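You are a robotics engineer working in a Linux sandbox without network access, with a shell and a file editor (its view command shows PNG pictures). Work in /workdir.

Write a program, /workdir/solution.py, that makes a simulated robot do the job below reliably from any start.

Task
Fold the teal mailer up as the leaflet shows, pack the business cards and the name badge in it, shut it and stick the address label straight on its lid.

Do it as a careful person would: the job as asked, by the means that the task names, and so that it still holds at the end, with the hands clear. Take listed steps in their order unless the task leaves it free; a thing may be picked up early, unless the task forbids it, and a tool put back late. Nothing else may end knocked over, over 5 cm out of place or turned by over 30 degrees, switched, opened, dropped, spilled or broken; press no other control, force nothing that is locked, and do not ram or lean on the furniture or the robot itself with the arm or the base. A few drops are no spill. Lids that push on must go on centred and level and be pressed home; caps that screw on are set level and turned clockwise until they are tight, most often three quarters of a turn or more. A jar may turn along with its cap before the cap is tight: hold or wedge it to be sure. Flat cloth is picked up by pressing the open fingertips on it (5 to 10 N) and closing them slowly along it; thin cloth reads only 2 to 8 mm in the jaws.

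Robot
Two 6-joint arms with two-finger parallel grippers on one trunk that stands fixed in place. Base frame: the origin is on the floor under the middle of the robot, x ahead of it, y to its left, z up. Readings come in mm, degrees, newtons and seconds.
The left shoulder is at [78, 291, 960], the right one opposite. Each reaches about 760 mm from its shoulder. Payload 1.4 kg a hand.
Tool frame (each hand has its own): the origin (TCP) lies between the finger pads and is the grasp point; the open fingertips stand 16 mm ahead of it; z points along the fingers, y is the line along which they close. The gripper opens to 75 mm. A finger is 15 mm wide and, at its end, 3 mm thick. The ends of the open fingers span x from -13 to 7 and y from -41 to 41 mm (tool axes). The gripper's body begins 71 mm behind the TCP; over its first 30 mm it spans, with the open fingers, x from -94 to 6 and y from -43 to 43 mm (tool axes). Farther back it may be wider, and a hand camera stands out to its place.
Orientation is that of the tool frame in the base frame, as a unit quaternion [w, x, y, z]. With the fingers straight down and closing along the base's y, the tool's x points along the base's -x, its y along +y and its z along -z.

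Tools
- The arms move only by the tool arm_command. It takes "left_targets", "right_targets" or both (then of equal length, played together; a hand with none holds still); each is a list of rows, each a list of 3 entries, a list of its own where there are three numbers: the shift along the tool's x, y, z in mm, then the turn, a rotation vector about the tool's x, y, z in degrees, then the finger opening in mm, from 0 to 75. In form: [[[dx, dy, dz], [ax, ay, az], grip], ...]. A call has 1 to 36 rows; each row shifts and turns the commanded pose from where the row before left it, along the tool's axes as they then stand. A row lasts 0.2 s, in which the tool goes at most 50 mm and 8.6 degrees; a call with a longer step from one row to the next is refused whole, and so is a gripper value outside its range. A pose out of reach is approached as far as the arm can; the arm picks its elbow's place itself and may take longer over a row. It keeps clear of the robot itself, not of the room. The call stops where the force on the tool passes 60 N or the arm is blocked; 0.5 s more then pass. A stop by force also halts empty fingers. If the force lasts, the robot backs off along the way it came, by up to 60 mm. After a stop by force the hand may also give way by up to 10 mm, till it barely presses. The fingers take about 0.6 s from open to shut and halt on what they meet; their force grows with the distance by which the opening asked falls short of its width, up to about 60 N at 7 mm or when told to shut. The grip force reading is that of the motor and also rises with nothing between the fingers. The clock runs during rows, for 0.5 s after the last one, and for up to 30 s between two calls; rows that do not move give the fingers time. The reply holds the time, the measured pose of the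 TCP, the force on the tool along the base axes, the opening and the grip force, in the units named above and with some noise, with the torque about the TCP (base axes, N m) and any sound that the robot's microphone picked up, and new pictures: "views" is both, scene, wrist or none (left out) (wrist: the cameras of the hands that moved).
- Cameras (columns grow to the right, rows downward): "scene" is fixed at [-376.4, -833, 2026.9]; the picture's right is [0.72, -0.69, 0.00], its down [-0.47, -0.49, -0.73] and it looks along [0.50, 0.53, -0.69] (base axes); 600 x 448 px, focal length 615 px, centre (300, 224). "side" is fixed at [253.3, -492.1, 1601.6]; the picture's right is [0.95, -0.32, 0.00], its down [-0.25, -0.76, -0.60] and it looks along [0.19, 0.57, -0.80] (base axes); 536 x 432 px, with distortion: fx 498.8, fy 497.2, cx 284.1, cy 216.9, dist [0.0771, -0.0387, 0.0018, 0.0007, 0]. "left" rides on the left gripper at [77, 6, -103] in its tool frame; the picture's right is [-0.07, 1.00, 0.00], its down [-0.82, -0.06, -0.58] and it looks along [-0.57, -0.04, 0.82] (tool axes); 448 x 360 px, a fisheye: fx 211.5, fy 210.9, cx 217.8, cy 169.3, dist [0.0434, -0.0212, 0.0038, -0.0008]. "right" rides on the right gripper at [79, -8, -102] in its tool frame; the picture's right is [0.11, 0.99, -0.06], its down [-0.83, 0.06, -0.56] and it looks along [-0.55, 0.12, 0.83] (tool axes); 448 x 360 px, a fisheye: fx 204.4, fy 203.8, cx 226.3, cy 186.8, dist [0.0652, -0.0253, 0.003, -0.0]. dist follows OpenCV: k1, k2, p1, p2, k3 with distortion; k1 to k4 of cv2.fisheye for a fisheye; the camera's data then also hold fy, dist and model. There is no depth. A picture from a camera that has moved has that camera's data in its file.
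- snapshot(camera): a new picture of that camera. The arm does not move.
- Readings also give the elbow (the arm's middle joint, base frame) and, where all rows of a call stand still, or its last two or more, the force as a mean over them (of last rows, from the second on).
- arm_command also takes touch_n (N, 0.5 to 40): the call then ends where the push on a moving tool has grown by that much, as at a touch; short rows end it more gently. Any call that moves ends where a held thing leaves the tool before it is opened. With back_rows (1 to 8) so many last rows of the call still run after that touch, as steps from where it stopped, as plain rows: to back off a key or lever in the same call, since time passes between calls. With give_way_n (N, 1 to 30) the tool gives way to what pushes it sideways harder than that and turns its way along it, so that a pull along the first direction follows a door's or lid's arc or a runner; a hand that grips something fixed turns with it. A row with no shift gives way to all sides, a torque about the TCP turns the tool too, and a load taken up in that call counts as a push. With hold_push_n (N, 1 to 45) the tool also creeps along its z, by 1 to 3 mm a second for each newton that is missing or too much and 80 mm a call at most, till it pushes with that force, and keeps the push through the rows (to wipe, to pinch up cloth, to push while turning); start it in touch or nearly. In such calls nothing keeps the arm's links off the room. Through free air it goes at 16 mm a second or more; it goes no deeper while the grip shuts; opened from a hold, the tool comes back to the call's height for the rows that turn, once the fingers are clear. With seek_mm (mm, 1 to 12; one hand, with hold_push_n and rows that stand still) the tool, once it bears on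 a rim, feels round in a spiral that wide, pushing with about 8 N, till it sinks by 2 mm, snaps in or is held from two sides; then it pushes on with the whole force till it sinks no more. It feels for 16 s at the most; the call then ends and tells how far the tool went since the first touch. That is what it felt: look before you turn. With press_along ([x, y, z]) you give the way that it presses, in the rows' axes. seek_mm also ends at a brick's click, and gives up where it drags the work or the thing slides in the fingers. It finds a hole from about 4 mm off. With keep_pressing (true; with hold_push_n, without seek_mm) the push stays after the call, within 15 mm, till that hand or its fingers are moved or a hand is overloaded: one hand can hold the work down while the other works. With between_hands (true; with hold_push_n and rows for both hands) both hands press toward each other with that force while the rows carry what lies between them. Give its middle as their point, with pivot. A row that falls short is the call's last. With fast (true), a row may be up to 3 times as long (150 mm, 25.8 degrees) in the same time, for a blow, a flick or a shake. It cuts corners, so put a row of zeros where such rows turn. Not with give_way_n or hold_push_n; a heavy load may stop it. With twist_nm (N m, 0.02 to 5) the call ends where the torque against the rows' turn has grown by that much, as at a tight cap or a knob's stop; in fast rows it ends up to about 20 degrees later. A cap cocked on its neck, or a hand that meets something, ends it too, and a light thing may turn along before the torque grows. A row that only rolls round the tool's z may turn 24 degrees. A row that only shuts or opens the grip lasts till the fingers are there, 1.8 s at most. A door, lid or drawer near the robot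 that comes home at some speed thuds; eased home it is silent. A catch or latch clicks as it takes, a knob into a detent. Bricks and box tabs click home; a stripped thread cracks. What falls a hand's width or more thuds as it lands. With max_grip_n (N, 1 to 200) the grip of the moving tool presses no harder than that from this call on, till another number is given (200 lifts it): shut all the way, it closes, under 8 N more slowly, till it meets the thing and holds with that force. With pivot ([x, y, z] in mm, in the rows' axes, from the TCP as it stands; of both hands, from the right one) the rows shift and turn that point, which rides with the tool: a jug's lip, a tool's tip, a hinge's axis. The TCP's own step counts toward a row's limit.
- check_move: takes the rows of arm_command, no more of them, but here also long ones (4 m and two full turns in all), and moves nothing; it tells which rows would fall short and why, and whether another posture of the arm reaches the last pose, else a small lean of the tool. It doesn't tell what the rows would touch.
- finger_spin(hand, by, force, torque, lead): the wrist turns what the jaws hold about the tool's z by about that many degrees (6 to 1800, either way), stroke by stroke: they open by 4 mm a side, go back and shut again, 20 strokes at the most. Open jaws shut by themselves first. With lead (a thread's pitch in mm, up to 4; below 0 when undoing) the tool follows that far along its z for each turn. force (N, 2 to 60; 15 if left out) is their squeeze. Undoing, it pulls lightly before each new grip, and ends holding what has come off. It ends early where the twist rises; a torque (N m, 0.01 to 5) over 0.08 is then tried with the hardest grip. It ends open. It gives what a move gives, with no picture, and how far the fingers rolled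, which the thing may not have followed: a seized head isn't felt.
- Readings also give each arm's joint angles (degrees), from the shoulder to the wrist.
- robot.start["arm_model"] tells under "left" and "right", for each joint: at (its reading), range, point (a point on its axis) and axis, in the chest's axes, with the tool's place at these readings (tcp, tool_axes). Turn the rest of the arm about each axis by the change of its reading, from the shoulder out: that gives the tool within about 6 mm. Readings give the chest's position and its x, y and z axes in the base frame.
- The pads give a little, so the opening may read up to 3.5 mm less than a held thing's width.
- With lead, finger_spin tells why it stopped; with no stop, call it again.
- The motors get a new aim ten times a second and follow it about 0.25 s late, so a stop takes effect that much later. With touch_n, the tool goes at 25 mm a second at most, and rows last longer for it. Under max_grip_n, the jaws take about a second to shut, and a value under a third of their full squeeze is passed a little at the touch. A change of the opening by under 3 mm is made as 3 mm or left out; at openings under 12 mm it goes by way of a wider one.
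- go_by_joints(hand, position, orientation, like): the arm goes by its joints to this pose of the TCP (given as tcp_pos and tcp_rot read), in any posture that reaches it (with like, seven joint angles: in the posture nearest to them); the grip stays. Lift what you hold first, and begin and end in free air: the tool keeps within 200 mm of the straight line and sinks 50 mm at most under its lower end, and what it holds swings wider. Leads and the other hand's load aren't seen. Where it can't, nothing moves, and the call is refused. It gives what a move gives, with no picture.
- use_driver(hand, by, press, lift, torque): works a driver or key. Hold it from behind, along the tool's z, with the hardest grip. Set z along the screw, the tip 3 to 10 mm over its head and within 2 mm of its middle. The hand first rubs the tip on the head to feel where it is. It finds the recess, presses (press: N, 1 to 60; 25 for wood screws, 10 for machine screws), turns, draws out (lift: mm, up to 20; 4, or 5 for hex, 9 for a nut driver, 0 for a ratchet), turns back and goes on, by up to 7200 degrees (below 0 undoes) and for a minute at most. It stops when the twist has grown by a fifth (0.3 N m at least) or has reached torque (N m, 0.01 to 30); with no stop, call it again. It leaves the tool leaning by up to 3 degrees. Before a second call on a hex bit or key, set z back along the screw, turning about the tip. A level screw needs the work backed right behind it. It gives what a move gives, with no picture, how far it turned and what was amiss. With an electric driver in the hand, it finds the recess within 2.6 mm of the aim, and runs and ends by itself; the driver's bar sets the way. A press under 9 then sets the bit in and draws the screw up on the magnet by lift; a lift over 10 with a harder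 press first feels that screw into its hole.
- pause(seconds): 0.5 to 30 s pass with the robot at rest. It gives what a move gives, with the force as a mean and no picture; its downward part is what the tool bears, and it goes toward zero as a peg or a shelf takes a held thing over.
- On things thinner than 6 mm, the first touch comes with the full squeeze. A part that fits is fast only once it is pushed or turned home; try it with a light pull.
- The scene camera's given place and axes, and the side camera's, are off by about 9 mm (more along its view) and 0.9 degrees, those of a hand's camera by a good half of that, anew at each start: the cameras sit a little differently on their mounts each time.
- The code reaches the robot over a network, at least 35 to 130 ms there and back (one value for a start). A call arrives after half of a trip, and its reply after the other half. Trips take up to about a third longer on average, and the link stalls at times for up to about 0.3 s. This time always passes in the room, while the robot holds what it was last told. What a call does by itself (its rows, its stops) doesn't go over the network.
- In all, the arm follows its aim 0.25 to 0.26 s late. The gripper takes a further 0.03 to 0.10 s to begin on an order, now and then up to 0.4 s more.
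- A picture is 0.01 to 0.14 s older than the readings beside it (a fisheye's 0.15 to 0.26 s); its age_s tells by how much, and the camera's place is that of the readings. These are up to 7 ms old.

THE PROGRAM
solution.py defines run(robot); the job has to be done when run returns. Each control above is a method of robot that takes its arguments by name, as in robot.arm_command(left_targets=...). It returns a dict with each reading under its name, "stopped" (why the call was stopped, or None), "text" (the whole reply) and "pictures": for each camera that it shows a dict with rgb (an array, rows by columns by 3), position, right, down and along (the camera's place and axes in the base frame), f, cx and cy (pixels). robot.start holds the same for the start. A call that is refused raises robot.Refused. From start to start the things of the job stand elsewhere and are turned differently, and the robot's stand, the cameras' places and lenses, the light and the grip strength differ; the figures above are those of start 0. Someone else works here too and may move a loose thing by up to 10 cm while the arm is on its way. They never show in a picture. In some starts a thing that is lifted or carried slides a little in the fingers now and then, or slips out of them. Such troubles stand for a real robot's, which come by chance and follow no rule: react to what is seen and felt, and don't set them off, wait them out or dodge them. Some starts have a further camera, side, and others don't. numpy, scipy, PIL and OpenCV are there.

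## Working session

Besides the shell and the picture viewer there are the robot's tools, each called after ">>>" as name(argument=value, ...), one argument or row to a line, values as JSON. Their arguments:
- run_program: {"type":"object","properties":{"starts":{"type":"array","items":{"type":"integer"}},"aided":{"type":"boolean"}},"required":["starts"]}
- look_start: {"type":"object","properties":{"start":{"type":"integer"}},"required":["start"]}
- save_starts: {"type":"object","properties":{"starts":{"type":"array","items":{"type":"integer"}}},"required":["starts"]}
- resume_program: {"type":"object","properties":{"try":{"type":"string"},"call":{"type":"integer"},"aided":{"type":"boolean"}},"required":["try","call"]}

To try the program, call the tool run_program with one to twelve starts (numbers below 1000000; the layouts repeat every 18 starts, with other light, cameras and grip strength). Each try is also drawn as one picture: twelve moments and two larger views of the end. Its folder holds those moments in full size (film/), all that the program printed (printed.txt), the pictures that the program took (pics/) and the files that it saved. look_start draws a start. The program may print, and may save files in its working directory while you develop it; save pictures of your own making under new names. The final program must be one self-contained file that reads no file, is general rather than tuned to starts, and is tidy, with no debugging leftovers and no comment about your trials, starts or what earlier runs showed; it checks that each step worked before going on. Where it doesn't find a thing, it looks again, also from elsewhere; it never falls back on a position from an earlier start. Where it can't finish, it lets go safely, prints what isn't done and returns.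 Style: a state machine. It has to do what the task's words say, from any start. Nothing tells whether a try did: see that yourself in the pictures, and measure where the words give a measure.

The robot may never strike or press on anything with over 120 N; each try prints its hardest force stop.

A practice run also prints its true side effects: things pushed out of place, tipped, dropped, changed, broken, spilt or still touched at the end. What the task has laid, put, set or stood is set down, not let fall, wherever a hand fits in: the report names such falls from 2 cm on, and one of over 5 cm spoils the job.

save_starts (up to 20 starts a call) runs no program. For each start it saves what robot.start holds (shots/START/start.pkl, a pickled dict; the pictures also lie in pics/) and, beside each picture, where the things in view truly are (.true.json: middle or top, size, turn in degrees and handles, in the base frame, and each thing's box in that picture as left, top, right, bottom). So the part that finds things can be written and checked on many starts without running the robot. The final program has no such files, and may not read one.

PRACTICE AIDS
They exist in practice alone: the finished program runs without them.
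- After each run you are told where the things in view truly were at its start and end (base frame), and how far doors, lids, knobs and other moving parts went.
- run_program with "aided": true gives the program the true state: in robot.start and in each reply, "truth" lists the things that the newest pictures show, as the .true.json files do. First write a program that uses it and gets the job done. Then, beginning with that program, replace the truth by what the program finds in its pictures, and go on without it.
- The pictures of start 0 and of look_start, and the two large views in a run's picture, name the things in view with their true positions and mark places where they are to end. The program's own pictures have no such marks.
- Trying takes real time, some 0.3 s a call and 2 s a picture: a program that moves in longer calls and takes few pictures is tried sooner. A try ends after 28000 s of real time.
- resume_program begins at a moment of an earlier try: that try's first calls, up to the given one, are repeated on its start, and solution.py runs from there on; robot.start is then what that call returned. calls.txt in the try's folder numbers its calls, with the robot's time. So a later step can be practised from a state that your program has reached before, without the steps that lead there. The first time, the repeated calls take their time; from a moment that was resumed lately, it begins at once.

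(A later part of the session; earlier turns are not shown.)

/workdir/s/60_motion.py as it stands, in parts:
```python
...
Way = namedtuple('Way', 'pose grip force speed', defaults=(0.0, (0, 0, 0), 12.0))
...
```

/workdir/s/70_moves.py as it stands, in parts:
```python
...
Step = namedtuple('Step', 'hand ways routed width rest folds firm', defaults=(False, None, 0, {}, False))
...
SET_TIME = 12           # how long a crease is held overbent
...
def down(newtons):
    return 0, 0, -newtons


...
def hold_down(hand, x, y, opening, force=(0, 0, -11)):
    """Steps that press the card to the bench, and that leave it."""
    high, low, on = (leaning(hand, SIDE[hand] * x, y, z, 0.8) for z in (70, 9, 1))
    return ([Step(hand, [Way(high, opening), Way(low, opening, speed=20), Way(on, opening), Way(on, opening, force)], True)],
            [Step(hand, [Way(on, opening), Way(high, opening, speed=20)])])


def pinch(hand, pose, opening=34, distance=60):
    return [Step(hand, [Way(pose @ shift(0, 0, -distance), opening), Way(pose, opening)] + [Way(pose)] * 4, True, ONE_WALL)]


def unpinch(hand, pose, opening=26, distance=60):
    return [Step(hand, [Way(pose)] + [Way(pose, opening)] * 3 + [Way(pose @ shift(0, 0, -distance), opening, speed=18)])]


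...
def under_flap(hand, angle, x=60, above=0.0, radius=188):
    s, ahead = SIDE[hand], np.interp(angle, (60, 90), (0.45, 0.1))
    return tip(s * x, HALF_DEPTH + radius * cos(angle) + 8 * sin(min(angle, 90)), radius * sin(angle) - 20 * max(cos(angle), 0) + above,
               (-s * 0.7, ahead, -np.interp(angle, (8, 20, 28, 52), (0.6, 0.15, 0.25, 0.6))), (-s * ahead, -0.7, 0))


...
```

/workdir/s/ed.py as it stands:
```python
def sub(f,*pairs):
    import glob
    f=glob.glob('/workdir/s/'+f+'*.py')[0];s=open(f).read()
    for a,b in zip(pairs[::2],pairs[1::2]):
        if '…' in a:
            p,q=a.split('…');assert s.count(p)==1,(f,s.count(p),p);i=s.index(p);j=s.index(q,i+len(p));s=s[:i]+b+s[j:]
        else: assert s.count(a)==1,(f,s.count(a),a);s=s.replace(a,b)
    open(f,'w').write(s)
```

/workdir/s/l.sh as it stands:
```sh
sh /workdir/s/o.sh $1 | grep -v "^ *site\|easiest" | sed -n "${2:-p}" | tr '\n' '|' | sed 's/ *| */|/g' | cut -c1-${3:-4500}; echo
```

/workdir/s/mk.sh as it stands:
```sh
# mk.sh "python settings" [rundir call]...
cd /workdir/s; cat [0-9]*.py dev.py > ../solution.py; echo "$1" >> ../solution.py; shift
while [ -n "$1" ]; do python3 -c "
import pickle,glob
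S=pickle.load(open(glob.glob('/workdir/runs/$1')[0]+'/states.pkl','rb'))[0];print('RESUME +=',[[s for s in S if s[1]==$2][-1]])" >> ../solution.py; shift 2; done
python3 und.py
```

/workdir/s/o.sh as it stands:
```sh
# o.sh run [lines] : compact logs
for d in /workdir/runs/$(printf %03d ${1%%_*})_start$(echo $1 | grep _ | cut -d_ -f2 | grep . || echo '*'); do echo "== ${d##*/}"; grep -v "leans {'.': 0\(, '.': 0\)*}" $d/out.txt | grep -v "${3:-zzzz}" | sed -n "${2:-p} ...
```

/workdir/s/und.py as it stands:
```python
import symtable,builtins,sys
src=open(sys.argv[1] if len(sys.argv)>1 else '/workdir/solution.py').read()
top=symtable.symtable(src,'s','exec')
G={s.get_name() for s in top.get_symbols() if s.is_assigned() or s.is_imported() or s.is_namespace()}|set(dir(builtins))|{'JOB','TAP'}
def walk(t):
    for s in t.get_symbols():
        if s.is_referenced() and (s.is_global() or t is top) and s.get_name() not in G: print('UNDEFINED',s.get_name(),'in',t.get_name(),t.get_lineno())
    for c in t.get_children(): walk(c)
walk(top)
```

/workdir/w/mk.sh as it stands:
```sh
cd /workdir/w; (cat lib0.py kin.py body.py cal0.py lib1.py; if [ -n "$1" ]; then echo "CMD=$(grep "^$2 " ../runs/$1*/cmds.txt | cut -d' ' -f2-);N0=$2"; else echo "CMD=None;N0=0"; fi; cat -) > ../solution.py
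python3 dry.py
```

```bash
cd /workdir && ls runs/082_start5 | head -20; ls; ls w | head -30; for r in 083_start16 084_start16 085_start16; do ls runs/$r >/dev/null 2>&1 && (echo $r; grep -A3 "fold_back" runs/$r/out.txt | grep "T \|#" | tr '\n' '|' | tr -s ' ' | cut -c1-600); done
```

```text
calls.txt
film
film.png
log.pkl
out.txt
pics
printed.txt
solution.py
states.pkl
pics
runs
s
shots
solution.py
start0
w
a.png
b.png
body.py
c.png
cal0.py
cases
dry.py
e.txt
fit0.pkl
fit0.py
geo.py
kin.py
lib0.py
lib1.py
ls.py
m.py
map.py
mk.sh
pre.txt
pre2.txt
steps.txt
t1.py
t10.py
t11.py
t12.py
t13.py
t2.py
t3.py
t4.py
t5.py
083_start16
#210 t425 fold_back| T 364,0,748/-82 lfe=0|#239 t506 fold_back| T 337,21,748/-85 |#260 t569 fold_back| T 321,30,748/-88 |#279 t631 fold_back| T 367,0,748/-81 |#305 t710 fold_back| T 333,12,749/-83 |#326 t772 fold_back| T 364,0,750/-82 ba=4|#356 t855 real 850 cpu 51|
084_start16
#239 t506 fold_back|#293 t571 fold_back|#293 t571 real 80 cpu 3|
```

```bash
cd /workdir && for r in runs/0[4-8]*; do if grep -q "ba=[3-9][0-9]" $r/out.txt 2>/dev/null; then echo -n "${r#runs/} "; fi; done; echo; awk '/^def back_script/,/^def ear_steps/' runs/082_start5/solution.py | head -50
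```

```text
054_start4 055_start4 056_start4 057_start4 058_start4 059_start4 061_start4 062_start4 063_start12 070_start16 072_start16 074_start10 074_start13 074_start16 074_start5 075_start16 076_start5 077_start5 079_start5 080_start5 082_start5 087_start10 
def back_script(hand, mailer, peak=None):
    """A fingertip tips the lid forward; with a peak it then slides down to the back wall and bends that over."""
    def at(angle, radius=188, push=0.0, x=60):
        return Way(under_flap(hand, angle, x, 0, radius), 0, (0, -min(push, 0.8), -push), 20 - 2 * push)

    hold, leave = hold_down(OTHER[hand], 192, 0, 60, down(14))
    start = mailer['back'] + 0.7 * mailer['lid'] - 12
    lying = start < 9
    first = lift_lid_steps(hand, mailer) + hold if lying else hold + [Step(hand, [at(start, x=135)], True)]
    tipping = [at(a) for a in np.linspace(28 if lying else start, 104, 7)]
    away = [at(80), at(65), at(65, x=135)]
    if peak is None:
        return first + [Step(hand, tipping + away, folds={'back': 88})] + leave
    bending = [at(120, 188, 0.4), at(136, 188, 0.6), at(137, 125, 1.2), at(141, 88, 2.4), at(peak, 76, 4)]
    return first + [Step(hand, tipping + bending, rest=SET_TIME, firm=True),
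                    Step(hand, [at(138, 85, 1.2), at(120, 110, 0.4), at(100, 150)] + away, folds={'back': SPRING * peak, 'lid': 5, 'front': 74})] + leave


def ear_steps(hand, end, start, peak):
```

```bash
cd /workdir && for r in 070_start16 074_start10 074_start13 074_start16 074_start5; do echo $r; grep -A3 "fold_back" runs/$r/out.txt | grep "T \|#" | tr '\n' '|' | tr -s ' ' | cut -c1-400; echo; done;  awk '/^def under_flap/,/^def ear_steps/' runs/074_start5/solution.py | head -50
```

```text
070_start16
#222 t425 fold_back| T 365,-46,748/-105 |#244 t498 fold_back|#244 t498 fold_front|

074_start10
#252 t482 fold_back|#269 t536 fold_back|#269 t536 fold_front|

074_start13
#308 t577 fold_back|#327 t635 fold_back|#327 t635 fold_front|

074_start16
#221 t416 fold_back|#251 t491 fold_back|#251 t491 fold_front|

074_start5
#196 t365 fold_back|#216 t421 fold_back|#216 t421 fold_front|

def under_flap(hand, angle, x=60, above=0.0):
    radius, s, ahead = np.interp(angle, (132, 160), (188, 115)), SIDE[hand], np.interp(angle, (60, 90), (0.45, 0.1))
    return tip(s * x, HALF_DEPTH + radius * cos(angle) + 8 * sin(angle), radius * sin(angle) - 20 * max(cos(angle), 0) + above,
               (-s * 0.7, ahead, -np.interp(angle, (8, 20, 28, 52), (0.6, 0.15, 0.25, 0.6))), (-s * ahead, -0.7, 0))


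def lift_lid_script(hand, mailer):
    """One hand tips the blank up by its front wall, so that the other gets under the flap and raises it."""
    other, s = OTHER[hand], SIDE[hand]
    wall = on_front_wall(other, mailer['front'])
    tipped = shift(-s * 220, 0, 3) @ turn(Y, -s * 7.5) @ shift(s * 220, 0, 0) @ wall
    hold, leave = hold_down(other, 55, -5, 40)
    return (pinch(other, wall)
            + [Step(hand, [Way(under_flap(hand, 8, 122, 70))], True),
               Step(hand, [Way(under_flap(hand, 8, 122))]),
               Step(other, [Way(tipped, speed=9)], width=ONE_WALL),
               Step(hand, [Way(under_flap(hand, 8)), Way(under_flap(hand, 20), speed=9)]),
               Step(other, [Way(wall, speed=9)])]
            + unpinch(other, wall) + hold
            + [Step(hand, [Way(under_flap(hand, a), speed=16) for a in range(28, 89, 12)], rest=6),
               Step(hand, [Way(under_flap(hand, a), speed=20) for a in (70, 50, 30)] + [Way(under_flap(hand, 30, 125))], folds={'back': 40})]
            + leave)


def back_script(hand, mailer, peak, rest):
    """Bends the back wall over, with the lid as a lever."""
    hold, leave = hold_down(OTHER[hand], 192, 5, 60)
    start = max(mailer['back'] - 8, 9)
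    return hold + [Step(hand, [Way(under_flap(hand, start, 135)), Way(under_flap(hand, start))]
                        + [Way(under_flap(hand, a), speed=20) for a in np.linspace(start, peak, 12)], True, rest=SET_TIME + 8),
                   Step(hand, [Way(under_flap(hand, a), speed=20) for a in np.linspace(peak, rest - 20, 8)]
                        + [Way(under_flap(hand, rest - 20, 135), speed=20)], folds={'back': rest})] + leave


def ear_steps(hand, end, start, peak):
```

```bash
cd /workdir/s && cat > /tmp/e.py <<'EOF'
from ed import sub
sub('70', """    return (pinch(other, wall)
            + [Step(hand, [Way(under_flap(hand, 8, 122, 70))""", """    hold, leave = hold_down(other, 55, -10, 40, down(14))
    return (pinch(other, wall)
            + [Step(hand, [Way(under_flap(hand, 8, 122, 70))""",
"""               Step(hand, [Way(under_flap(hand, 8, 60, -3)),…def back_script""",
"""               Step(hand, [Way(under_flap(hand, 8, 60, -3)), Way(under_flap(hand, 13, 54), speed=9)]),
               Step(other, [Way(wall, speed=9)])]
            + unpinch(other, wall) + hold
            + [Step(hand, [Way(under_flap(hand, a, 54), speed=16) for a in (20, 28, 40, 52, 70, 86, 100)], rest=SET_TIME),
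               Step(hand, [Way(under_flap(hand, a), speed=20) for a in (80, 60, 38)] + [Way(under_flap(hand, 38, 135))], folds={'back': 46})]
            + leave)


""")
EOF
PYTHONPATH=. python3 /tmp/e.py; cat 76_shove.py; sh mk.sh "PATIENCE=8"
```

```text
# ------------------------------------------------------------------------- sliding the flat blank

# Inside corners of the blank's outline: where a fingertip sits, and where it comes down beside it.
NOOKS = np.array([[(s * x, y, 0) for x, y in nook] for s in (-1, 1) for nook in
                  (((151, -59.5), (166, -71)), ((151, 59.5), (166, 73)), ((113, 116), (138, 125)), ((92, 222), (108, 232)))])
NOOK_PAIRS = np.array([pair for a, b in ((0, 1), (1, 0), (2, 2), (0, 2), (2, 0), (0, 3), (3, 0)) for pair in ((a, b + 4), (b + 4, a))])
SPOTS = np.array([[(x, y, 2)] * 2 for x, y in ((-150, 0), (150, 0), (-70, -80), (70, -80), (-70, 190), (70, 190), (0, 245), (0, 40))], float)
SPOT_PAIRS = np.argwhere(norm(SPOTS[:, None, 0] - SPOTS[:, 0], axis=-1) > 200)
RIM = EDGE_POINTS[::5]


def pushing(hand, points):
    """Poses for shut fingertips on the bench, as upright as the reach allows."""
    out = points - SHOULDER[hand]
    tilt = np.interp(norm(out[..., :2], axis=-1), (250, 450, 680), (-10, 6, 48))
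    return shift(*np.moveaxis(points, -1, 0)) @ turn(Z, atan(out[..., Y], out[..., X])) @ turn(Y, 180 - tilt) @ shift(-3, 0, 0)


class Slider:
    """Moves the flat blank with two fingertips, set into opposite inside corners of its outline or else pressed on it."""
    DRAG = 1.4

    def __init__(self, worker):
        self.worker, self.hands, self.bench = worker, worker.hands, worker.bench

    def hardship(self, poses):
        """For each of these poses of the blank: the cost of passing it, and the room at each pair of corners."""
        bench, ground = self.bench, GRID + [0, 0, self.bench.height + 5]

        def on_map(values, points):
            return sample(values, ((points[..., :2] - GRID[0, 0, :2]) / CELL)[..., ::-1], values.min())

        fixed = bench.distance(ground, (MAILER,) + ITEMS)
        rim, nooks, landings = carry(poses, RIM), carry(poses, NOOKS[:, 0]), carry(poses, NOOKS[:, 1])
        rooms = [(nooks[:, NOOK_PAIRS[:, 0], Y] - nooks[:, NOOK_PAIRS[:, 1], Y] - 110) / 3]
        for k, hand in enumerate(HANDS):
            room = np.min([fixed - 40, bench.inset(ground) - 26, 655 - norm((ground - SHOULDER[hand])[..., :2], axis=-1)], 0)
            rooms.append(np.minimum(on_map(room, nooks), on_map(room, landings))[:, NOOK_PAIRS[:, k]])
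        return (1 + 0.02 * np.maximum(28 - on_map(fixed, rim).min(1), 0) ** 2
                + 0.03 * np.clip(25 - on_map(bench.distance(ground, (MAILER,)), rim).min(1), 0, 25)
                + np.maximum(90 - bench.inset(place(poses @ shift(*BLANK_BALANCE))), 0)), np.float32(np.min(rooms, 0))

    def path(self, goal):
        """Poses of the blank, from where it lies to the goal."""
        axes = np.arange(300, 641, 20.0), np.arange(-340, 341, 20.0), np.arange(0, 360, 10.0)
        states = np.stack(np.meshgrid(*axes, indexing='ij'), -1)
        index, states = np.arange(states.size // 3).reshape(states.shape[:3]), states.reshape(-1, 3)

        def poses_of(states):
            return shift(states[:, 0], states[:, 1], place(goal)[Z]) @ turn(Z, states[:, 2]) @ inv(shift(*BLANK_MIDDLE))

        def lengths(steps):
            return norm(np.c_[steps[:, :2], 2.8 * wrap(steps[:, 2])], axis=1)

        hardship, rooms = (np.concatenate(parts) for parts in zip(*(self.hardship(poses_of(part)) for part in np.array_split(states, 12))))
        sources = np.tile(index.ravel(), 27)
        targets = np.concatenate([np.roll(index, step, (0, 1, 2)).ravel() for step in itertools.product((-1, 0, 1), repeat=3)])
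        spans = lengths(states[targets] - states[sources])
        costs = spans * (hardship[sources] + hardship[targets] + np.maximum(-np.minimum(rooms[sources], rooms[targets]).max(1), 0))
        graph = csr_matrix((costs[spans < 50], (sources[spans < 50], targets[spans < 50])))
        ends = np.array([np.r_[place(pose @ shift(*BLANK_MIDDLE))[:2], yaw_of(pose)] for pose in (self.bench.mailer.pose, goal)])
        first, last = (lengths(states - end).argmin() for end in ends)
        toward = csgraph.dijkstra(graph, indices=last, return_predecessors=True)[1]
        chain = [first]
        while chain[-1] != last:
            chain.append(toward[chain[-1]])
        course = np.vstack([ends[:1], states[chain[1:-1]], ends[1:]])
        course[:, 2] = np.unwrap(course[:, 2], period=360)
        for _ in range(3):
            course[1:-1] = (course[:-2] + course[1:-1] + course[2:]) / 3
        return poses_of(course)

    def stroke(self, path, holds):
        """For the pair of holds that follows the path farthest: each hand's poses, from its landing on; or None."""
        options = []
        for pair in holds:
            tracks = {hand: pushing(hand, np.vstack([carry(path[0], [landing]), carry(path, [seat])[:, 0]]) - UP)
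                      for hand, (seat, landing) in zip(HANDS, pair)}
            rooms = [sphere_gap(*(body_spheres(hand, joints_for(hand, tracks[hand])[0], 0, True) for hand in HANDS)) - 25]
            for hand, poses in tracks.items():
                rooms += [20 - self.worker.strains(hand, shift(0, 0, 5) @ poses, 0, (MAILER,)), self.bench.inset(place(poses)) - 10]
            room = np.minimum.accumulate(np.min(rooms, 0))
            options.append(((room > 0).sum(), room[room > 0].sum(), tracks))
        count, _, tracks = max(options, key=lambda option: option[:2])
        return {hand: poses[:count] for hand, poses in tracks.items()} if count >= 3 else None

    def slide(self, path):
        hands, tracks, bearing, squeeze = self.hands, self.stroke(path, NOOKS[NOOK_PAIRS]), 1.8, 0.8
        if tracks is None:
            tracks, bearing, squeeze = self.stroke(path[:5], SPOTS[SPOT_PAIRS]), 5, 0
        if tracks is None:
            raise Setback('the blank offers the fingertips no hold')
        for hand in HANDS:
            hands.make_way(hand, shift(0, 0, 35) @ tracks[hand][0])
        for hand in sorted(HANDS, key=lambda hand: SIDE[hand] * place(tracks[hand][0])[Y]):
            hands.go(hand, shift(0, 0, 35) @ tracks[hand][0], 0)
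        hands.together({hand: [Way(poses[0]), Way(poses[0], force=down(bearing))] for hand, poses in tracks.items()})
        urge = {hand: np.zeros(3) for hand in HANDS}
        count = len(tracks[LEFT])
        for k in list(range(1, count)) + [count - 1] * 2:
            inward = {hand: unit(place(tracks[OTHER[hand]][k] - tracks[hand][k])) for hand in HANDS}
            hands.together({hand: [Way(poses[k], 0, urge[hand] + down(bearing) + squeeze * inward[hand]
                                       + self.DRAG * unit(place(poses[k] - poses[k - 1])), 9)] for hand, poses in tracks.items()})
            lags = {hand: place(tracks[hand][k] - hands[hand].pose) * [1, 1, 0] for hand in HANDS}
            caged = np.clip(np.mean([lags[hand] @ inward[hand] for hand in HANDS]), -5, 5)
            for hand in HANDS:
                urge[hand] = np.clip(urge[hand] + 0.07 * (lags[hand] - caged * inward[hand]), -2.5, 2.5)
        hands.together({hand: [Way(poses[-1]), Way(shift(*(8 * UP - 6 * inward[hand])) @ poses[-1]),
                               Way(shift(*(50 * UP - 10 * inward[hand])) @ poses[-1], speed=20)] for hand, poses in tracks.items()})
        self.bench.mailer = self.bench.mailer.moved(path[count - 2])
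```

```bash
cd /workdir/s && sh mk.sh "PATIENCE=9"
```

```text
(no output)
```

>>> run_program(
  starts=[16,10,12,5],
  aided=true,
)

```text
start 16: the program ran to its end; ended at 1411 s after 547 calls; force stops 0; side effects: none; picture: runs/090_start16/film.png
truly, at the start (base frame, mm): teal mailer middle [382.0, -102.0, 749.0], turned -94.0 degrees; business cards middle [408.0, -388.0, 757.0], turned -72.0 degrees; teal mailer inside top [386.0, -102.0, 750.0], turned -94.0 degrees; name badge middle [514.0, -302.0, 756.0], turned -98.0 degrees; address label middle [452.0, 235.0, 823.0], turned -63.0 degrees; teal mailer left front ear middle [309.0, 27.0, 749.0], turned to -0.0 degrees (shut 90.0, open 0.0); teal mailer right wall top middle [370.0, -262.0, 749.0], turned to 0.0 degrees (shut 90.0, open 0.0); teal mailer right inner wall middle [368.0, -293.0, 749.0], turned to 0.0 degrees (shut 90.0, open 0.0); teal mailer right front ear middle [291.0, -218.0, 749.0], turned to -0.0 degrees (shut 90.0, open 0.0); teal mailer right outer wall middle [373.0, -231.0, 749.0], turned to 0.0 degrees (shut 90.0, open 0.0); teal mailer front wall middle [299.0, -95.0, 749.0], turned to 0.0 degrees (shut 90.0, open 0.0); teal mailer left outer wall middle [392.0, 28.0, 749.0], turned to 0.0 degrees (shut 90.0, open 0.0); teal mailer left wall top middle [394.0, 59.0, 749.0], turned to 0.0 degrees (shut 90.0, open 0.0); teal mailer right back ear middle [456.0, -230.0, 749.0], turned to 0.0 degrees (shut 90.0, open 0.0); teal mailer left inner wall middle [397.0, 90.0, 749.0], turned to 0.0 degrees (shut 90.0, open 0.0); teal mailer left back ear middle [474.0, 14.0, 749.0], turned to 0.0 degrees (shut 90.0, open 0.0)
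truly, at the end (base frame, mm): teal mailer middle [363.0, 13.0, 749.0], turned -103.0 degrees; business cards middle [538.0, -432.0, 757.0], turned -14.0 degrees; teal mailer inside top [367.0, 13.0, 750.0], turned -103.0 degrees; name badge middle [338.0, -414.0, 756.0], turned 158.0 degrees; address label middle [452.0, 235.0, 823.0], turned -63.0 degrees; name slat middle [307.0, -588.0, 766.0], turned -95.0 degrees; teal mailer right lid wing middle [397.0, -111.0, 862.0], turned to -0.8 degrees (shut 90.0, open 0.0); label feeder middle [491.0, 256.0, 785.0], turned -63.0 degrees; name slat middle [347.0, -591.0, 766.0], turned -95.0 degrees; teal mailer left lid wing middle [430.0, 109.0, 863.0], turned to 44.9 degrees (shut 90.0, open 0.0); name slat middle [387.0, -595.0, 766.0], turned -95.0 degrees; teal mailer left wall top middle [385.0, 109.0, 808.0], turned to 53.2 degrees (shut 90.0, open 0.0); name slat middle [427.0, -598.0, 766.0], turned -95.0 degrees; slat holder middle [407.0, -597.0, 755.0], turned -95.0 degrees; teal mailer left front ear middle [353.0, 114.0, 777.0], turned to 96.1 degrees (shut 90.0, open 0.0); teal mailer left inner wall middle [378.0, 81.0, 818.0], turned to 19.1 degrees (shut 90.0, open 0.0)
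truly, parts that move: teal mailer left front ear turns from 90 (shut) to 0 (open) degrees: -0 at the start, -20.8 to 155.9 on the way, 96.1 at the end; teal mailer right wall top turns from 90 (shut) to 0 (open) degrees: 0 at the start, -0.1 to 102.8 on the way, 94.7 at the end; teal mailer right inner wall turns from 90 (shut) to 0 (open) degrees: 0 at the start, 0 to 104.5 on the way, 84.5 at the end; teal mailer right front ear turns from 90 (shut) to 0 (open) degrees: -0 at the start, -20.8 to 149.2 on the way, 89.5 at the end; teal mailer right outer wall turns from 90 (shut) to 0 (open) degrees: 0 at the start, -0.1 to 90.5 on the way, 89.5 at the end; teal mailer front wall turns from 90 (shut) to 0 (open) degrees: 0 at the start, 0 to 146.5 on the way, 89 at the end; teal mailer left outer wall turns from 90 (shut) to 0 (open) degrees: 0 at the start, -0.3 to 90.8 on the way, 90.5 at the end; teal mailer left wall top turns from 90 (shut) to 0 (open) degrees: 0 at the start, -0.3 to 89.2 on the way, 53.2 at the end

start 10: the program ran to its end; ended at 1255 s after 498 calls; force stops 0; side effects: none; picture: runs/090_start10/film.png
truly, at the start (base frame, mm): teal mailer middle [409.0, 124.0, 760.0], turned -37.0 degrees; business cards middle [565.0, -170.0, 769.0], turned 87.0 degrees; teal mailer inside top [411.0, 127.0, 761.0], turned -37.0 degrees; name badge middle [459.0, -226.0, 767.0], turned -128.0 degrees; address label middle [327.0, 411.0, 835.0], turned -78.0 degrees; teal mailer front wall middle [359.0, 56.0, 760.0], turned to 0.0 degrees (shut 90.0, open 0.0); teal mailer left front ear middle [262.0, 130.0, 760.0], turned to -0.0 degrees (shut 90.0, open 0.0); teal mailer left outer wall middle [305.0, 201.0,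 760.0], turned to 0.0 degrees (shut 90.0, open 0.0); teal mailer left wall top middle [279.0, 220.0, 760.0], turned to 0.0 degrees (shut 90.0, open 0.0); teal mailer left inner wall middle [255.0, 238.0, 760.0], turned to 0.0 degrees (shut 90.0, open 0.0); teal mailer left back ear middle [360.0, 263.0, 760.0], turned to 0.0 degrees (shut 90.0, open 0.0); teal mailer right front ear middle [458.0, -16.0, 760.0], turned to -0.0 degrees (shut 90.0, open 0.0); teal mailer back wall middle [459.0, 191.0, 760.0], turned to -0.0 degrees (shut 90.0, open 0.0); teal mailer left lid wing middle [418.0, 327.0, 760.0], turned to 0.0 degrees (shut 90.0, open 0.0); teal mailer right outer wall middle [513.0, 46.0, 760.0], turned to 0.0 degrees (shut 90.0, open 0.0); teal mailer lid middle [508.0, 258.0, 760.0], turned to -0.0 degrees (shut 90.0, open 0.0)
truly, at the end (base frame, mm): teal mailer middle [391.0, -235.0, 760.0], turned -95.0 degrees; business cards middle [585.0, -280.0, 769.0], turned 2.0 degrees; teal mailer inside top [395.0, -235.0, 761.0], turned -95.0 degrees; name badge middle [476.0, -235.0, 767.0], turned -105.0 degrees; address label middle [327.0, 411.0, 835.0], turned -78.0 degrees; teal mailer right lid wing middle [435.0, -353.0, 873.0], turned to 0.9 degrees (shut 90.0, open 0.0); teal mailer tuck flap middle [438.0, -238.0, 952.0], turned to 0.8 degrees (shut 90.0, open 0.0); teal mailer right wall top middle [383.0, -333.0, 818.0], turned to 94.6 degrees (shut 90.0, open 0.0); label feeder middle [370.0, 421.0, 797.0], turned -78.0 degrees; teal mailer right front ear middle [353.0, -330.0, 788.0], turned to 89.5 degrees (shut 90.0, open 0.0); teal mailer lid middle [445.0, -239.0, 872.0], turned to 7.6 degrees (shut 90.0, open 0.0); teal mailer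 right outer wall middle [383.0, -335.0, 790.0], turned to 89.5 degrees (shut 90.0, open 0.0); teal mailer right inner wall middle [384.0, -330.0, 790.0], turned to 84.7 degrees (shut 90.0, open 0.0); teal mailer right back ear middle [416.0, -336.0, 789.0], turned to 89.5 degrees (shut 90.0, open 0.0); name slat middle [398.0, -453.0, 776.0], turned -86.0 degrees; teal mailer front wall middle [337.0, -230.0, 789.0], turned to 89.9 degrees (shut 90.0, open 0.0)
truly, parts that move: teal mailer front wall turns from 90 (shut) to 0 (open) degrees: 0 at the start, 0 to 146.2 on the way, 89.9 at the end; teal mailer left front ear turns from 90 (shut) to 0 (open) degrees: -0 at the start, -19.9 to 152.1 on the way, 90.6 at the end; teal mailer left outer wall turns from 90 (shut) to 0 (open) degrees: 0 at the start, 0 to 38.3 on the way, 19.8 at the end; teal mailer left wall top turns from 90 (shut) to 0 (open) degrees: 0 at the start, 0 to 118.3 on the way, 67.5 at the end; teal mailer left inner wall turns from 90 (shut) to 0 (open) degrees: 0 at the start, 0 to 5.9 on the way, 1.2 at the end; teal mailer left back ear turns from 90 (shut) to 0 (open) degrees: 0 at the start, -7.3 to 165.7 on the way, 99.1 at the end; teal mailer right front ear turns from 90 (shut) to 0 (open) degrees: -0 at the start, -19.9 to 148.7 on the way, 89.5 at the end; teal mailer back wall turns from 90 (shut) to 0 (open) degrees: -0 at the start, -0 to 144.2 on the way, 87.2 at the end

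start 12: the program ran to its end; ended at 540 s after 279 calls; force stops 0; side effects: none; picture: runs/090_start12/film.png
truly, at the start (base frame, mm): teal mailer middle [423.0, -19.0, 758.0], turned -85.0 degrees; business cards middle [555.0, -256.0, 767.0], turned -146.0 degrees; teal mailer inside top [427.0, -19.0, 759.0], turned -85.0 degrees; name badge middle [410.0, -282.0, 765.0], turned 55.0 degrees; address label middle [616.0, 239.0, 833.0], turned -124.0 degrees; name slat middle [331.0, -508.0, 774.0], turned -96.0 degrees; name slat middle [369.0, -512.0, 774.0], turned -96.0 degrees; teal mailer left front ear middle [331.0, 96.0, 758.0], turned to -0.0 degrees (shut 90.0, open 0.0); name slat middle [407.0, -516.0, 774.0], turned -96.0 degrees; teal mailer front wall middle [340.0, -26.0, 758.0], turned to 0.0 degrees (shut 90.0, open 0.0); slat holder middle [426.0, -518.0, 764.0], turned -96.0 degrees; name slat middle [445.0, -520.0, 774.0], turned -96.0 degrees; teal mailer left outer wall middle [412.0, 111.0, 758.0], turned to 0.0 degrees (shut 90.0, open 0.0); teal mailer left wall top middle [409.0, 142.0, 758.0], turned to 0.0 degrees (shut 90.0, open 0.0); teal mailer left inner wall middle [407.0, 172.0, 758.0], turned to 0.0 degrees (shut 90.0, open 0.0); name slat middle [483.0, -525.0, 774.0], turned -96.0 degrees
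truly, at the end (base frame, mm): teal mailer middle [378.0, 8.0, 758.0], turned -97.0 degrees; business cards middle [587.0, -324.0, 767.0], turned -147.0 degrees; teal mailer inside top [382.0, 7.0, 759.0], turned -97.0 degrees; name badge middle [454.0, -351.0, 765.0], turned -8.0 degrees; address label middle [616.0, 239.0, 833.0], turned -124.0 degrees; name slat middle [331.0, -508.0, 774.0], turned -96.0 degrees; name slat middle [369.0, -512.0, 774.0], turned -96.0 degrees; name slat middle [407.0, -516.0, 774.0], turned -96.0 degrees; slat holder middle [426.0, -518.0, 764.0], turned -96.0 degrees; name slat middle [445.0, -520.0, 774.0], turned -96.0 degrees; teal mailer right inner wall middle [354.0, -183.0, 758.0], turned to 0.0 degrees (shut 90.0, open 0.0); teal mailer left inner wall middle [402.0, 198.0, 759.0], turned to 0.0 degrees (shut 90.0, open 0.0); name slat middle [483.0, -525.0, 774.0], turned -96.0 degrees; teal mailer left front ear middle [328.0, 137.0, 784.0], turned to 0.1 degrees (shut 90.0, open 0.0); teal mailer left wall top middle [398.0, 168.0, 759.0], turned to 0.0 degrees (shut 90.0, open 0.0); teal mailer right wall top middle [358.0, -152.0, 758.0], turned to 0.1 degrees (shut 90.0, open 0.0)
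truly, parts that move: teal mailer left front ear turns from 90 (shut) to 0 (open) degrees: -0 at the start, -0 to 0.1 on the way, 0.1 at the end; teal mailer front wall turns from 90 (shut) to 0 (open) degrees: 0 at the start, 0 to 116.6 on the way, 68.5 at the end; teal mailer left outer wall turns from 90 (shut) to 0 (open) degrees: 0 at the start, 0 to 0.2 on the way, 0.2 at the end; teal mailer left wall top turns from 90 (shut) to 0 (open) degrees: 0 at the start, 0 to 0 on the way, 0 at the end; teal mailer left inner wall turns from 90 (shut) to 0 (open) degrees: 0 at the start, 0 to 0 on the way, 0 at the end; teal mailer right front ear turns from 90 (shut) to 0 (open) degrees: -0 at the start, -0 to -0 on the way, 0 at the end; teal mailer right inner wall turns from 90 (shut) to 0 (open) degrees: 0 at the start, 0 to 0 on the way, 0 at the end; teal mailer right wall top turns from 90 (shut) to 0 (open) degrees: 0 at the start, 0 to 0.1 on the way, 0.1 at the end

start 5: the program ran to its end; ended at 1757 s after 707 calls; force stops 0; side effects: none; picture: runs/090_start5/film.png
truly, at the start (base frame, mm): teal mailer middle [428.0, 38.0, 754.0], turned -95.0 degrees; business cards middle [471.0, -292.0, 762.0], turned 172.0 degrees; teal mailer inside top [432.0, 38.0, 755.0], turned -95.0 degrees; name badge middle [328.0, -326.0, 761.0], turned 157.0 degrees; address label middle [622.0, 307.0, 828.0], turned -91.0 degrees; teal mailer right front ear middle [334.0, -76.0, 754.0], turned to -0.0 degrees (shut 90.0, open 0.0); teal mailer right inner wall middle [410.0, -153.0, 754.0], turned to 0.0 degrees (shut 90.0, open 0.0); teal mailer right wall top middle [413.0, -122.0, 754.0], turned to 0.0 degrees (shut 90.0, open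 0.0); teal mailer right outer wall middle [416.0, -91.0, 754.0], turned to 0.0 degrees (shut 90.0, open 0.0); teal mailer front wall middle [345.0, 46.0, 754.0], turned to 0.0 degrees (shut 90.0, open 0.0); teal mailer right back ear middle [498.0, -92.0, 754.0], turned to 0.0 degrees (shut 90.0, open 0.0); teal mailer back wall middle [512.0, 30.0, 754.0], turned to -0.0 degrees (shut 90.0, open 0.0); teal mailer right lid wing middle [585.0, -91.0, 754.0], turned to 0.0 degrees (shut 90.0, open 0.0); teal mailer left front ear middle [358.0, 168.0, 754.0], turned to -0.0 degrees (shut 90.0, open 0.0); teal mailer left inner wall middle [446.0, 229.0, 754.0], turned to 0.0 degrees (shut 90.0, open 0.0); teal mailer lid middle [594.0, 22.0, 754.0], turned to -0.0 degrees (shut 90.0, open 0.0)
truly, at the end (base frame, mm): teal mailer middle [420.0, 24.0, 754.0], turned -121.0 degrees; business cards middle [407.0, -6.0, 764.0], turned 149.0 degrees; name badge middle [441.0, 52.0, 763.0], turned 155.0 degrees; address label middle [416.0, 8.0, 847.0], turned -120.0 degrees; name slat middle [329.0, -491.0, 770.0], turned -100.0 degrees; name slat middle [366.0, -498.0, 770.0], turned -100.0 degrees; name slat middle [403.0, -504.0, 770.0], turned -100.0 degrees; name slat middle [440.0, -510.0, 770.0], turned -100.0 degrees; slat holder middle [421.0, -507.0, 760.0], turned -100.0 degrees; name slat middle [476.0, -517.0, 770.0], turned -100.0 degrees; name slat middle [513.0, -523.0, 770.0], turned -100.0 degrees; teal mailer tuck flap middle [369.0, 55.0, 863.0], turned to 53.2 degrees (shut 90.0, open 0.0); teal mailer left lid wing middle [462.0, 102.0, 825.0], turned to 102.9 degrees (shut 90.0, open 0.0); teal mailer left front ear middle [445.0, 125.0, 781.0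], turned to 89.5 degrees (shut 90.0, open 0.0); teal mailer left wall top middle [471.0, 109.0, 812.0], turned to 87.2 degrees (shut 90.0, open 0.0); teal mailer right wall top middle [370.0, -61.0, 812.0], turned to 87.4 degrees (shut 90.0, open 0.0)
truly, parts that move: teal mailer right front ear turns from 90 (shut) to 0 (open) degrees: -0 at the start, -1.1 to 148.4 on the way, 89.5 at the end; teal mailer right inner wall turns from 90 (shut) to 0 (open) degrees: 0 at the start, 0 to 107.4 on the way, 92.3 at the end; teal mailer right wall top turns from 90 (shut) to 0 (open) degrees: 0 at the start, 0 to 103.2 on the way, 87.4 at the end; teal mailer right outer wall turns from 90 (shut) to 0 (open) degrees: 0 at the start, 0 to 90.5 on the way, 89.6 at the end; teal mailer front wall turns from 90 (shut) to 0 (open) degrees: 0 at the start, 0 to 145.2 on the way, 90.7 at the end; teal mailer right back ear turns from 90 (shut) to 0 (open) degrees: 0 at the start, -17.2 to 143.2 on the way, 89.5 at the end; teal mailer back wall turns from 90 (shut) to 0 (open) degrees: -0 at the start, -0 to 148.5 on the way, 91 at the end; teal mailer right lid wing turns from 90 (shut) to 0 (open) degrees: 0 at the start, -7.1 to 172 on the way, 102.9 at the end
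```

```bash
cd /workdir/s && for s in 16 10 12 5; do echo "== $s"; sh l.sh 90_$s '/fold_back/,$p' 3600; done
```

```text
== 16
#213 t417 fold_back|!#224 the left forearm leant on something, up to 6 N:|!#225 the left forearm leant on something, up to 6 N:|!#226 the left forearm leant on something, up to 5 N:|T 339,44,748/-99 ba=35|#231 t475 fold_back|T 361,-6,788/-80 fr=81 ba=0 rfe=-9|M [-12.3 -1.3 1.9] ?0.03 fr=116|T 343,-9,748/-80 ba=87|#253 t550 fold_back|T 342,-9,748/-80 fr=70 ba=94 lbe=-28 rbe=-24|M [-0 -0.5 0 ] ?0.02 lbe=5 rbe=0|#269 t598 fold_back|#269 t598 fold_ears|T 393,-120,748/-106|M [-1.3 -1.1 -0.2] ?0.03 lbe=5 rbe=0|leans {'l': -6, 'r': 0}|T 392,-120,748/-106 lfe=93 lo=8|M [-1.4 -0.4 -0.1] ?0.01 lfe=98 rbe=0|#296 t692 fold_ears|leans {'l': -6, 'r': 0}|T 391,-119,748/-106 fr=76 ba=84 lbe=94|M [-1.6 -0.1 -0.1] ?0.03 lfe=99 rbe=0|#312 t743 fold_ears|T 393,-1,748/-82 lo=0 rbe=-0|T 392,0,748/-82 lo=8 rfe=89 rbe=-24|M [-0.6 1 0.1] ?0.01 rfe=96|#341 t834 fold_ears|T 392,0,748/-81 lo=0 rbe=94|M [-1.5 1 0.1] ?0.01 rfe=94|#355 t881 fold_ears|#355 t881 fold_sides|T 392,0,748/-82 ba=92|#366 t907 fold_sides|leans {'l': 0, 'r': -12}|!#384 heard: click, click|T 392,1,748/-81 fr=88 lo=8 ro=90 rt=96 ri=85|#392 t972 fold_sides|leans {'l': -6, 'r': 0}|fold_sides: the left hand does not hold what it should|#406 t1012 fold_sides|T 413,-44,748/-85 lfe=99 lo=48 lt=48 li=18 rbe=90|T 413,-44,748/-86 fr=92 lfe=90 lbe=90|M [-0.4 0.2 0.2] ?0.00 lfe=99 lo=52|T 378,1,748/-82 lfe=99|leans {'l': -6, 'r': 0}|fold_sides: the left hand does not hold what it should|#437 t1086 fold_sides|T 397,-58,748/-80 lfe=93 lbe=94 ri=92|M [-1.8 5.1 0.3] ?0.01 lfe=99|T 397,-58,748/-80 fr=88|M [-1.1 -0.5 0.2] ?0.01 lfe=99|fold_sides: the left hand does not hold what it should|#457 t1134 fold_sides|T 414,-111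,748/-85 ba=86 lw=53 lo=80 lt=66|M [57 17.3 51.2] ?0.44 fr=75 LID=16 fl=-6 lfe=99 lw=124 rw=69|T 414,-111,748/-85 lfe=99 li=93 ri=84|M [31.8 5.8 1.9] ?0.06 fr=51 ba=93 fl=-7 lw=67 rw=25|leans {'l': -18, 'r': 0}|fold_sides: the left hand does not hold what it should|#479 t1220 fold_sides|T 450,-135,748/-83 lfe=95 lw=46 lo=90 lt=49 li=18|M [16.6 -0.9 -0.2] ?0.01 fr=65 ba=99 LID=-10|leans {'l': -24, 'r': 6}|fold_sides: the left hand does not hold what it should|#496 t1269 fold_sides|T 475,-165,748/-84 lfe=99|leans {'l': -18, 'r': 12}|fold_sides: the left hand does not hold what it should|#514 t1321 fold_sides|T 482,-193,748/-85|T 362,52,748/-100 lo=70 lt=73 li=27|leans {'l': -24, 'r': 0}|fold_sides: the left hand does not hold what it should|Not done: fold sides, pack, fold wings, fold flap, shut, take label, stick label, press label, inspect|T 366,18,748/-102 lo=90 lt=53 li=19|#547 t1410 real 1518 cpu 114|

== 10
#205 t401 fold_back|!#221 the left forearm leant on something, up to 6 N:|!#222 the left forearm leant on something, up to 5 N:|!#223 the left forearm leant on something, up to 5 N:|T 340,46,763/-89 ba=37 rfe=0|#228 t462 fold_back|T 343,48,763/-89 fr=67 ba=88 LID=16 rfe=-6|#243 t512 fold_back|#243 t512 fold_ears|T 394,1,763/-98 rfe=0|T 395,0,763/-98 ba=77 lfe=91 lbe=80 lw=62 rfe=-6|M [-1.6 -0.8 -0.4] ?0.04 lw=0|#267 t599 fold_ears|T 393,-1,762/-98 ba=70 lfe=87 lbe=99 lw=71|M [-1.2 -0.5 -0.2] ?0.03 lbe=89|#283 t649 fold_ears|T 410,98,763/-82 ro=-4|T 411,98,763/-81 ba=80 rfe=88 rbe=84|M [-1.5 0.9 0 ] ?0.01 rfe=94|#310 t745 fold_ears|#310 t745 fold_sides|T 412,100,763/-81 ba=88|#320 t770 fold_sides|leans {'l': -12, 'r': -18}|!#339 heard: click, click|T 410,120,763/-82 fr=88 rfe=95 ro=90 rt=96 ri=93|#347 t835 fold_sides|leans {'r': -12}|T 394,1,762/-106 rfe=90 rbe=90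 ri=85|leans {'l': -12, 'r': 0}|fold_sides: the left hand does not hold what it should|#371 t890 fold_sides|T 390,-115,763/-94 lfe=91 lo=20 lt=62 ri=92|M [-1.5 0.4 -0 ] ?0.00 lbe=89 lo=26|T 390,-115,762/-94 lbe=90 lo=50 lt=0 ri=85|M [-2 -0.9 -0.4] ?0.00 lo=17|leans {'l': -6, 'r': -6}|~#389 name badge [ 471 -233 767] -112 0|fold_sides: the left hand does not hold what it should|#391 t941 fold_sides|T 392,-174,762/-94 LID=9 lbe=99 lw=78 lo=20 lt=67 ri=92|M [0.7 1.4 0.5] ?0.00 lbe=89|T 392,-174,762/-94|M [-2.4 -1 0 ] ?0.00 lbe=89|leans {'l': -6, 'r': 0}|fold_sides: the left hand does not hold what it should|#413 t998 fold_sides|T 395,-232,763/-94 lbe=90 lo=14 lt=76 ri=85|M [ 2.6 54.7 -0.4] ?0.45 fr=84 fl=-4 lw=118 lo=84 rw=15|T 395,-232,762/-94|M [ 41.2 -48 89.5] ?0.41 LID=2 fl=11 lw=57 lo=90 rw=74|T 395,-232,762/-94 lo=90 lt=87 li=93|M [-1 -1.1 -0.2] ?0.01 lo=21|T 395,-232,762/-94 lo=22 lt=-24|M [-2.4 0.4 0 ] ?0.00 fr=84|fold_sides: no name badge to be seen|#443 t1093 fold_sides|T 395,-232,762/-94 lbe=99 lt=68 li=1 ri=92|M [-3.2 -0.7 -0.1] ?0.00 lbe=89 lo=25|fold_sides: no name badge to be seen|#461 t1148 fold_sides|T 395,-232,762/-94|M [-1.8 0.9 0.1] ?0.00 lbe=89|fold_sides: no name badge to be seen|#477 t1199 fold_sides|T 395,-232,762/-94 ri=85|M [-2.4 0.4 -0.1] ?0.01 fr=100 lbe=89 lo=32|fold_sides: no name badge to be seen|Not done: fold sides, pack, fold wings, fold flap, shut, take label, stick label, press label, inspect|T 395,-232,762/-94 lbe=90 lo=32 lt=-21 li=85|M [-2.9 -0.7 0 ] ?0.00 fr=99 lo=22|#498 t1255 real 1301 cpu 131|

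== 12

== 5
#188 t370 fold_back|T 385,27,756/-97|#209 t430 fold_back|!#223 the left forearm leant on something, up to 5 N:|T 367,55,756/-109 ba=36|#230 t492 fold_back|T 372,23,796/-92 fr=80 ba=0|M [-17.1 -0.8 0.2] ?0.02 fr=107|T 373,22,771/-91 ba=34 rw=4 rt=10 ri=10|M [-17.6 3.1 -1.1] ?0.03 fr=93 ba=1|T 362,23,756/-94 fr=70 ba=90 LID=10 lbe=-5 rbe=-5 rw=1|#257 t576 fold_back|#257 t576 fold_ears|T 377,-24,756/-106|leans {'r': 0, 'l': -12}|T 377,-22,757/-106 fr=74 ba=82 lfe=95 lbe=94 lo=6 rt=0|M [-1 -0.9 -0.1] ?0.01 lbe=88|#286 t668 fold_ears|T 424,1,757/-90 lo=0 rt=10|T 424,2,756/-89 rfe=88 rbe=85|#314 t760 fold_ears|#314 t760 fold_sides|T 425,1,756/-89 ba=91|#325 t785 fold_sides|leans {'l': -6, 'r': -18}|!#342 heard: click, click|T 423,27,756/-90 fr=88 rbe=90 ro=90 rt=88 ri=93|#350 t845 fold_sides|leans {'r': 0, 'l': -18}|!#365 heard: click, click|T 427,9,756/-91 lfe=90 lbe=90 lo=90 lt=88 li=93|#373 t904 fold_sides|#373 t904 pack|T 427,9,756/-91|M [-1.2 0.2 -0 ] ?0.01 fr=96|T 430,8,756/-90|M [-0.7 -0.8 0 ] ?0.00 fr=97|#393 t947 pack|#396 t957 pack|aside name badge [ 485 -350 771.3] 4.0 51.5|#412 t986 pack|T 430,8,756/-90 fr=98 rw=4|M [ 3.9 -0.8 -0.7] ?0.01 fr=88|T 446,13,756/-96 fr=90 rw=0|#433 t1032 pack|#436 t1042 pack|#436 t1042 fold_wings|T 446,12,756/-96 LID=4 lw=103|#451 t1097 fold_wings|T 450,9,756/-96 rw=103|M [-0.9 -0.2 0 ] ?0.12|#464 t1142 fold_wings|#464 t1142 fold_flap|T 448,10,756/-96 LID=-2 fl=64|M [-0.5 1.1 -0.1] ?0.07|#480 t1208 fold_flap|#480 t1208 shut|leans {'r': 0, 'l': -24}|T 446,8,756/-102 LID=55 fl=54|#497 t1269 shut|T 445,5,756/-107|#512 t1316 shut|T 446,4,756/-112|M [-6.8 4.6 0.3] ?0.02 fr=78 ba=82 LID=63|#527 t1364 shut|T 438,12,756/-117|M [-11.4 8.1 0.4] ?0.04 fr=79 ba=77 LID=71|#542 t1413 shut|#542 t1413 take_label|label -30 -1 [ 0 1255.4] 0.0|#550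 t1438 stick_label|~#551 address label [426 8 869] -123 36|T 437,12,756/-117|M [-0.4 1.8 -0.1] ?0.02 fr=83|~#557 address label [436 1 869] -125 36|#564 t1464 press_label|~#566 address label [416 8 847] -120 34|press_label: no address label to be seen|#577 t1498 press_label|T 412,24,756/-121 fr=84|M [ 1.9 1 -0.1] ?0.00 fr=89 lw=81 rw=68|press_label: no address label to be seen|#592 t1530 press_label|T 412,24,756/-121 fr=90|M [-0.7 1.3 0.1] ?0.02 fr=84 lw=82 rw=67|press_label: no address label to be seen|#607 t1558 press_label|T 412,24,756/-121|M [0.1 1.6 0.3] ?0.02 fr=81 lw=82 rw=97|press_label: no address label to be seen|#622 t1590 press_label|T 412,24,756/-121|M [-0.7 0.6 0.4] ?0.02 fr=83 lw=80 rw=95|press_label: no address label to be seen|#639 t1626 press_label|T 412,24,756/-121|M [-0.1 1.7 0.1] ?0.01 fr=83 lw=83 rw=97|press_label: no address label to be seen|#654 t1654 press_label|T 412,24,756/-121|M [0.2 0.9 0.2] ?0.01 fr=84 lw=83 rw=97|press_label: no address label to be seen|#669 t1680 press_label|T 412,24,756/-121|M [0.7 0.7 0 ] ?0.02 fr=82 lw=80 rw=96|press_label: no address label to be seen|#686 t1714 press_label|T 412,24,756/-121|M [-0.3 1.5 0.1] ?0.02 fr=82 lw=80 rw=97|press_label: no address label to be seen|Not done: press label, inspect|T 412,24,756/-121|M [-0 2.1 -0.1] ?0.02 lw=82 rw=69|#707 t1757 real 1747 cpu 121|
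```

```bash
cd /workdir/s; sh l.sh 90_12 '2,$p' 2500; echo; sh l.sh 90_16 '2,/fold_back/p' 800; grep "site\|leans" ../runs/090_start16/out.txt | cut -c1-150 | sed -n 1,32p | tr -s ' ' | tr '\n' '|'
```

```text
#0 t0 survey|M 422,-19,759/-85 edge [333.5 462.2 757.6] -6.5|#144 t249 lay_out_blank|aside name badge [ 455 -350 773.6] 5.1 52.5|~#158 business cards [ 587 -324 767] -147 0|T 391,-15,759/-96|#170 t315 lay_out_blank|T 380,1,759/-99|#182 t336 lay_out_blank|T 381,6,759/-99|#194 t358 lay_out_blank|T 381,6,759/-99|#206 t379 lay_out_blank|T 381,6,759/-99|#218 t400 lay_out_blank|T 380,7,759/-99|#230 t421 lay_out_blank|T 380,7,759/-99|#242 t442 lay_out_blank|T 377,4,759/-98|#254 t463 lay_out_blank|T 377,8,759/-97 fr=68|Not done: lay out blank, fold front, fold back, fold ears, fold sides, pack, fold wings, fold flap, shut, take label, stick label, press label, inspect|T 377,8,759/-97|#279 t540 real 404 cpu 41|


#0 t0 survey|M 387,-96,748/-94 edge [291.1 384.3 746.8] -4.5|#144 t222 lay_out_blank|aside business cards [ 545 -425 764.8] 3.4 57.7|aside name badge [ 350 -410 762.8] 6.0 53.9|T 357,25,748/-95|#184 t314 lay_out_blank|T 356,28,748/-95 fr=68|#199 t370 lay_out_blank|#199 t370 fold_front|T 357,28,748/-95 fr=90 lfe=-9|#213 t417 fold_front|#213 t417 fold_back|

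 site 2 [354.7 23.6 747.9] -94.5 17.7 | site 2 [356. 24.9 747.9] -95.3 4.0 [19.8 50.9 4. 21.8 8. 10. 12. 14. ]| leans {'l': 0, 'r': 0}| site 0 [355.3 27.9 747.9] -94.7 0.0 [0. 5.6]| leans {'l': 0, 'r': 0}| site 0 [355.5 28.2 747.9] -94.8 0.0 [ 0. 86.5]| leans {'l': 0, 'r': 0}| site 0 [380. -24. 747.9] -82.0 11.4 [40. 85.5]| leans {'l': 0}| leans {'l': 0, 'r': 0}| site 0 [342. -9.2 747.9] -79.7 0.0 [0. 3.8]| leans {'l': 0, 'r': 0}| site 0 [ 395. -120. 747.9] -106.0 23.1 [183.]| leans {'r': 0}| leans {'l': -6, 'r': 0}| site 0 [ 391. -120. 747.9] -105.8 5.0 [5.]| leans {'l': -6, 'r': 0}| site 0 [395. 0. 747.9] -82.0 10.5 [136.8]| leans {'l': 0}| leans {'l': 0, 'r': 0}| site 0 [390.9 0.5 747.9] -81.5 0.0 [0.]| leans {'l': 0, 'r': 0}| site 1 [390.1 0.5 747.9] -81.4 2.0 [10.7 2. ]| leans {'l': 0, 'r': 0}| site 0 [390.4 -0.1 747.9] -81.5 3.6 [3.6]| leans {'l': 0, 'r': -12}| site 0 [392. 1.1 747.9] -81.0 6.2 [6.2]| leans {'l': -6, 'r': 0}| site 0 [380. 0. 747.9] -82.0 14.8 [71.6]| leans {'l': 0}| leans {'l': -6, 'r': 0}| site 0 [395.8 -58.4 747.9] -79.4 8.2 [8.2]|
```

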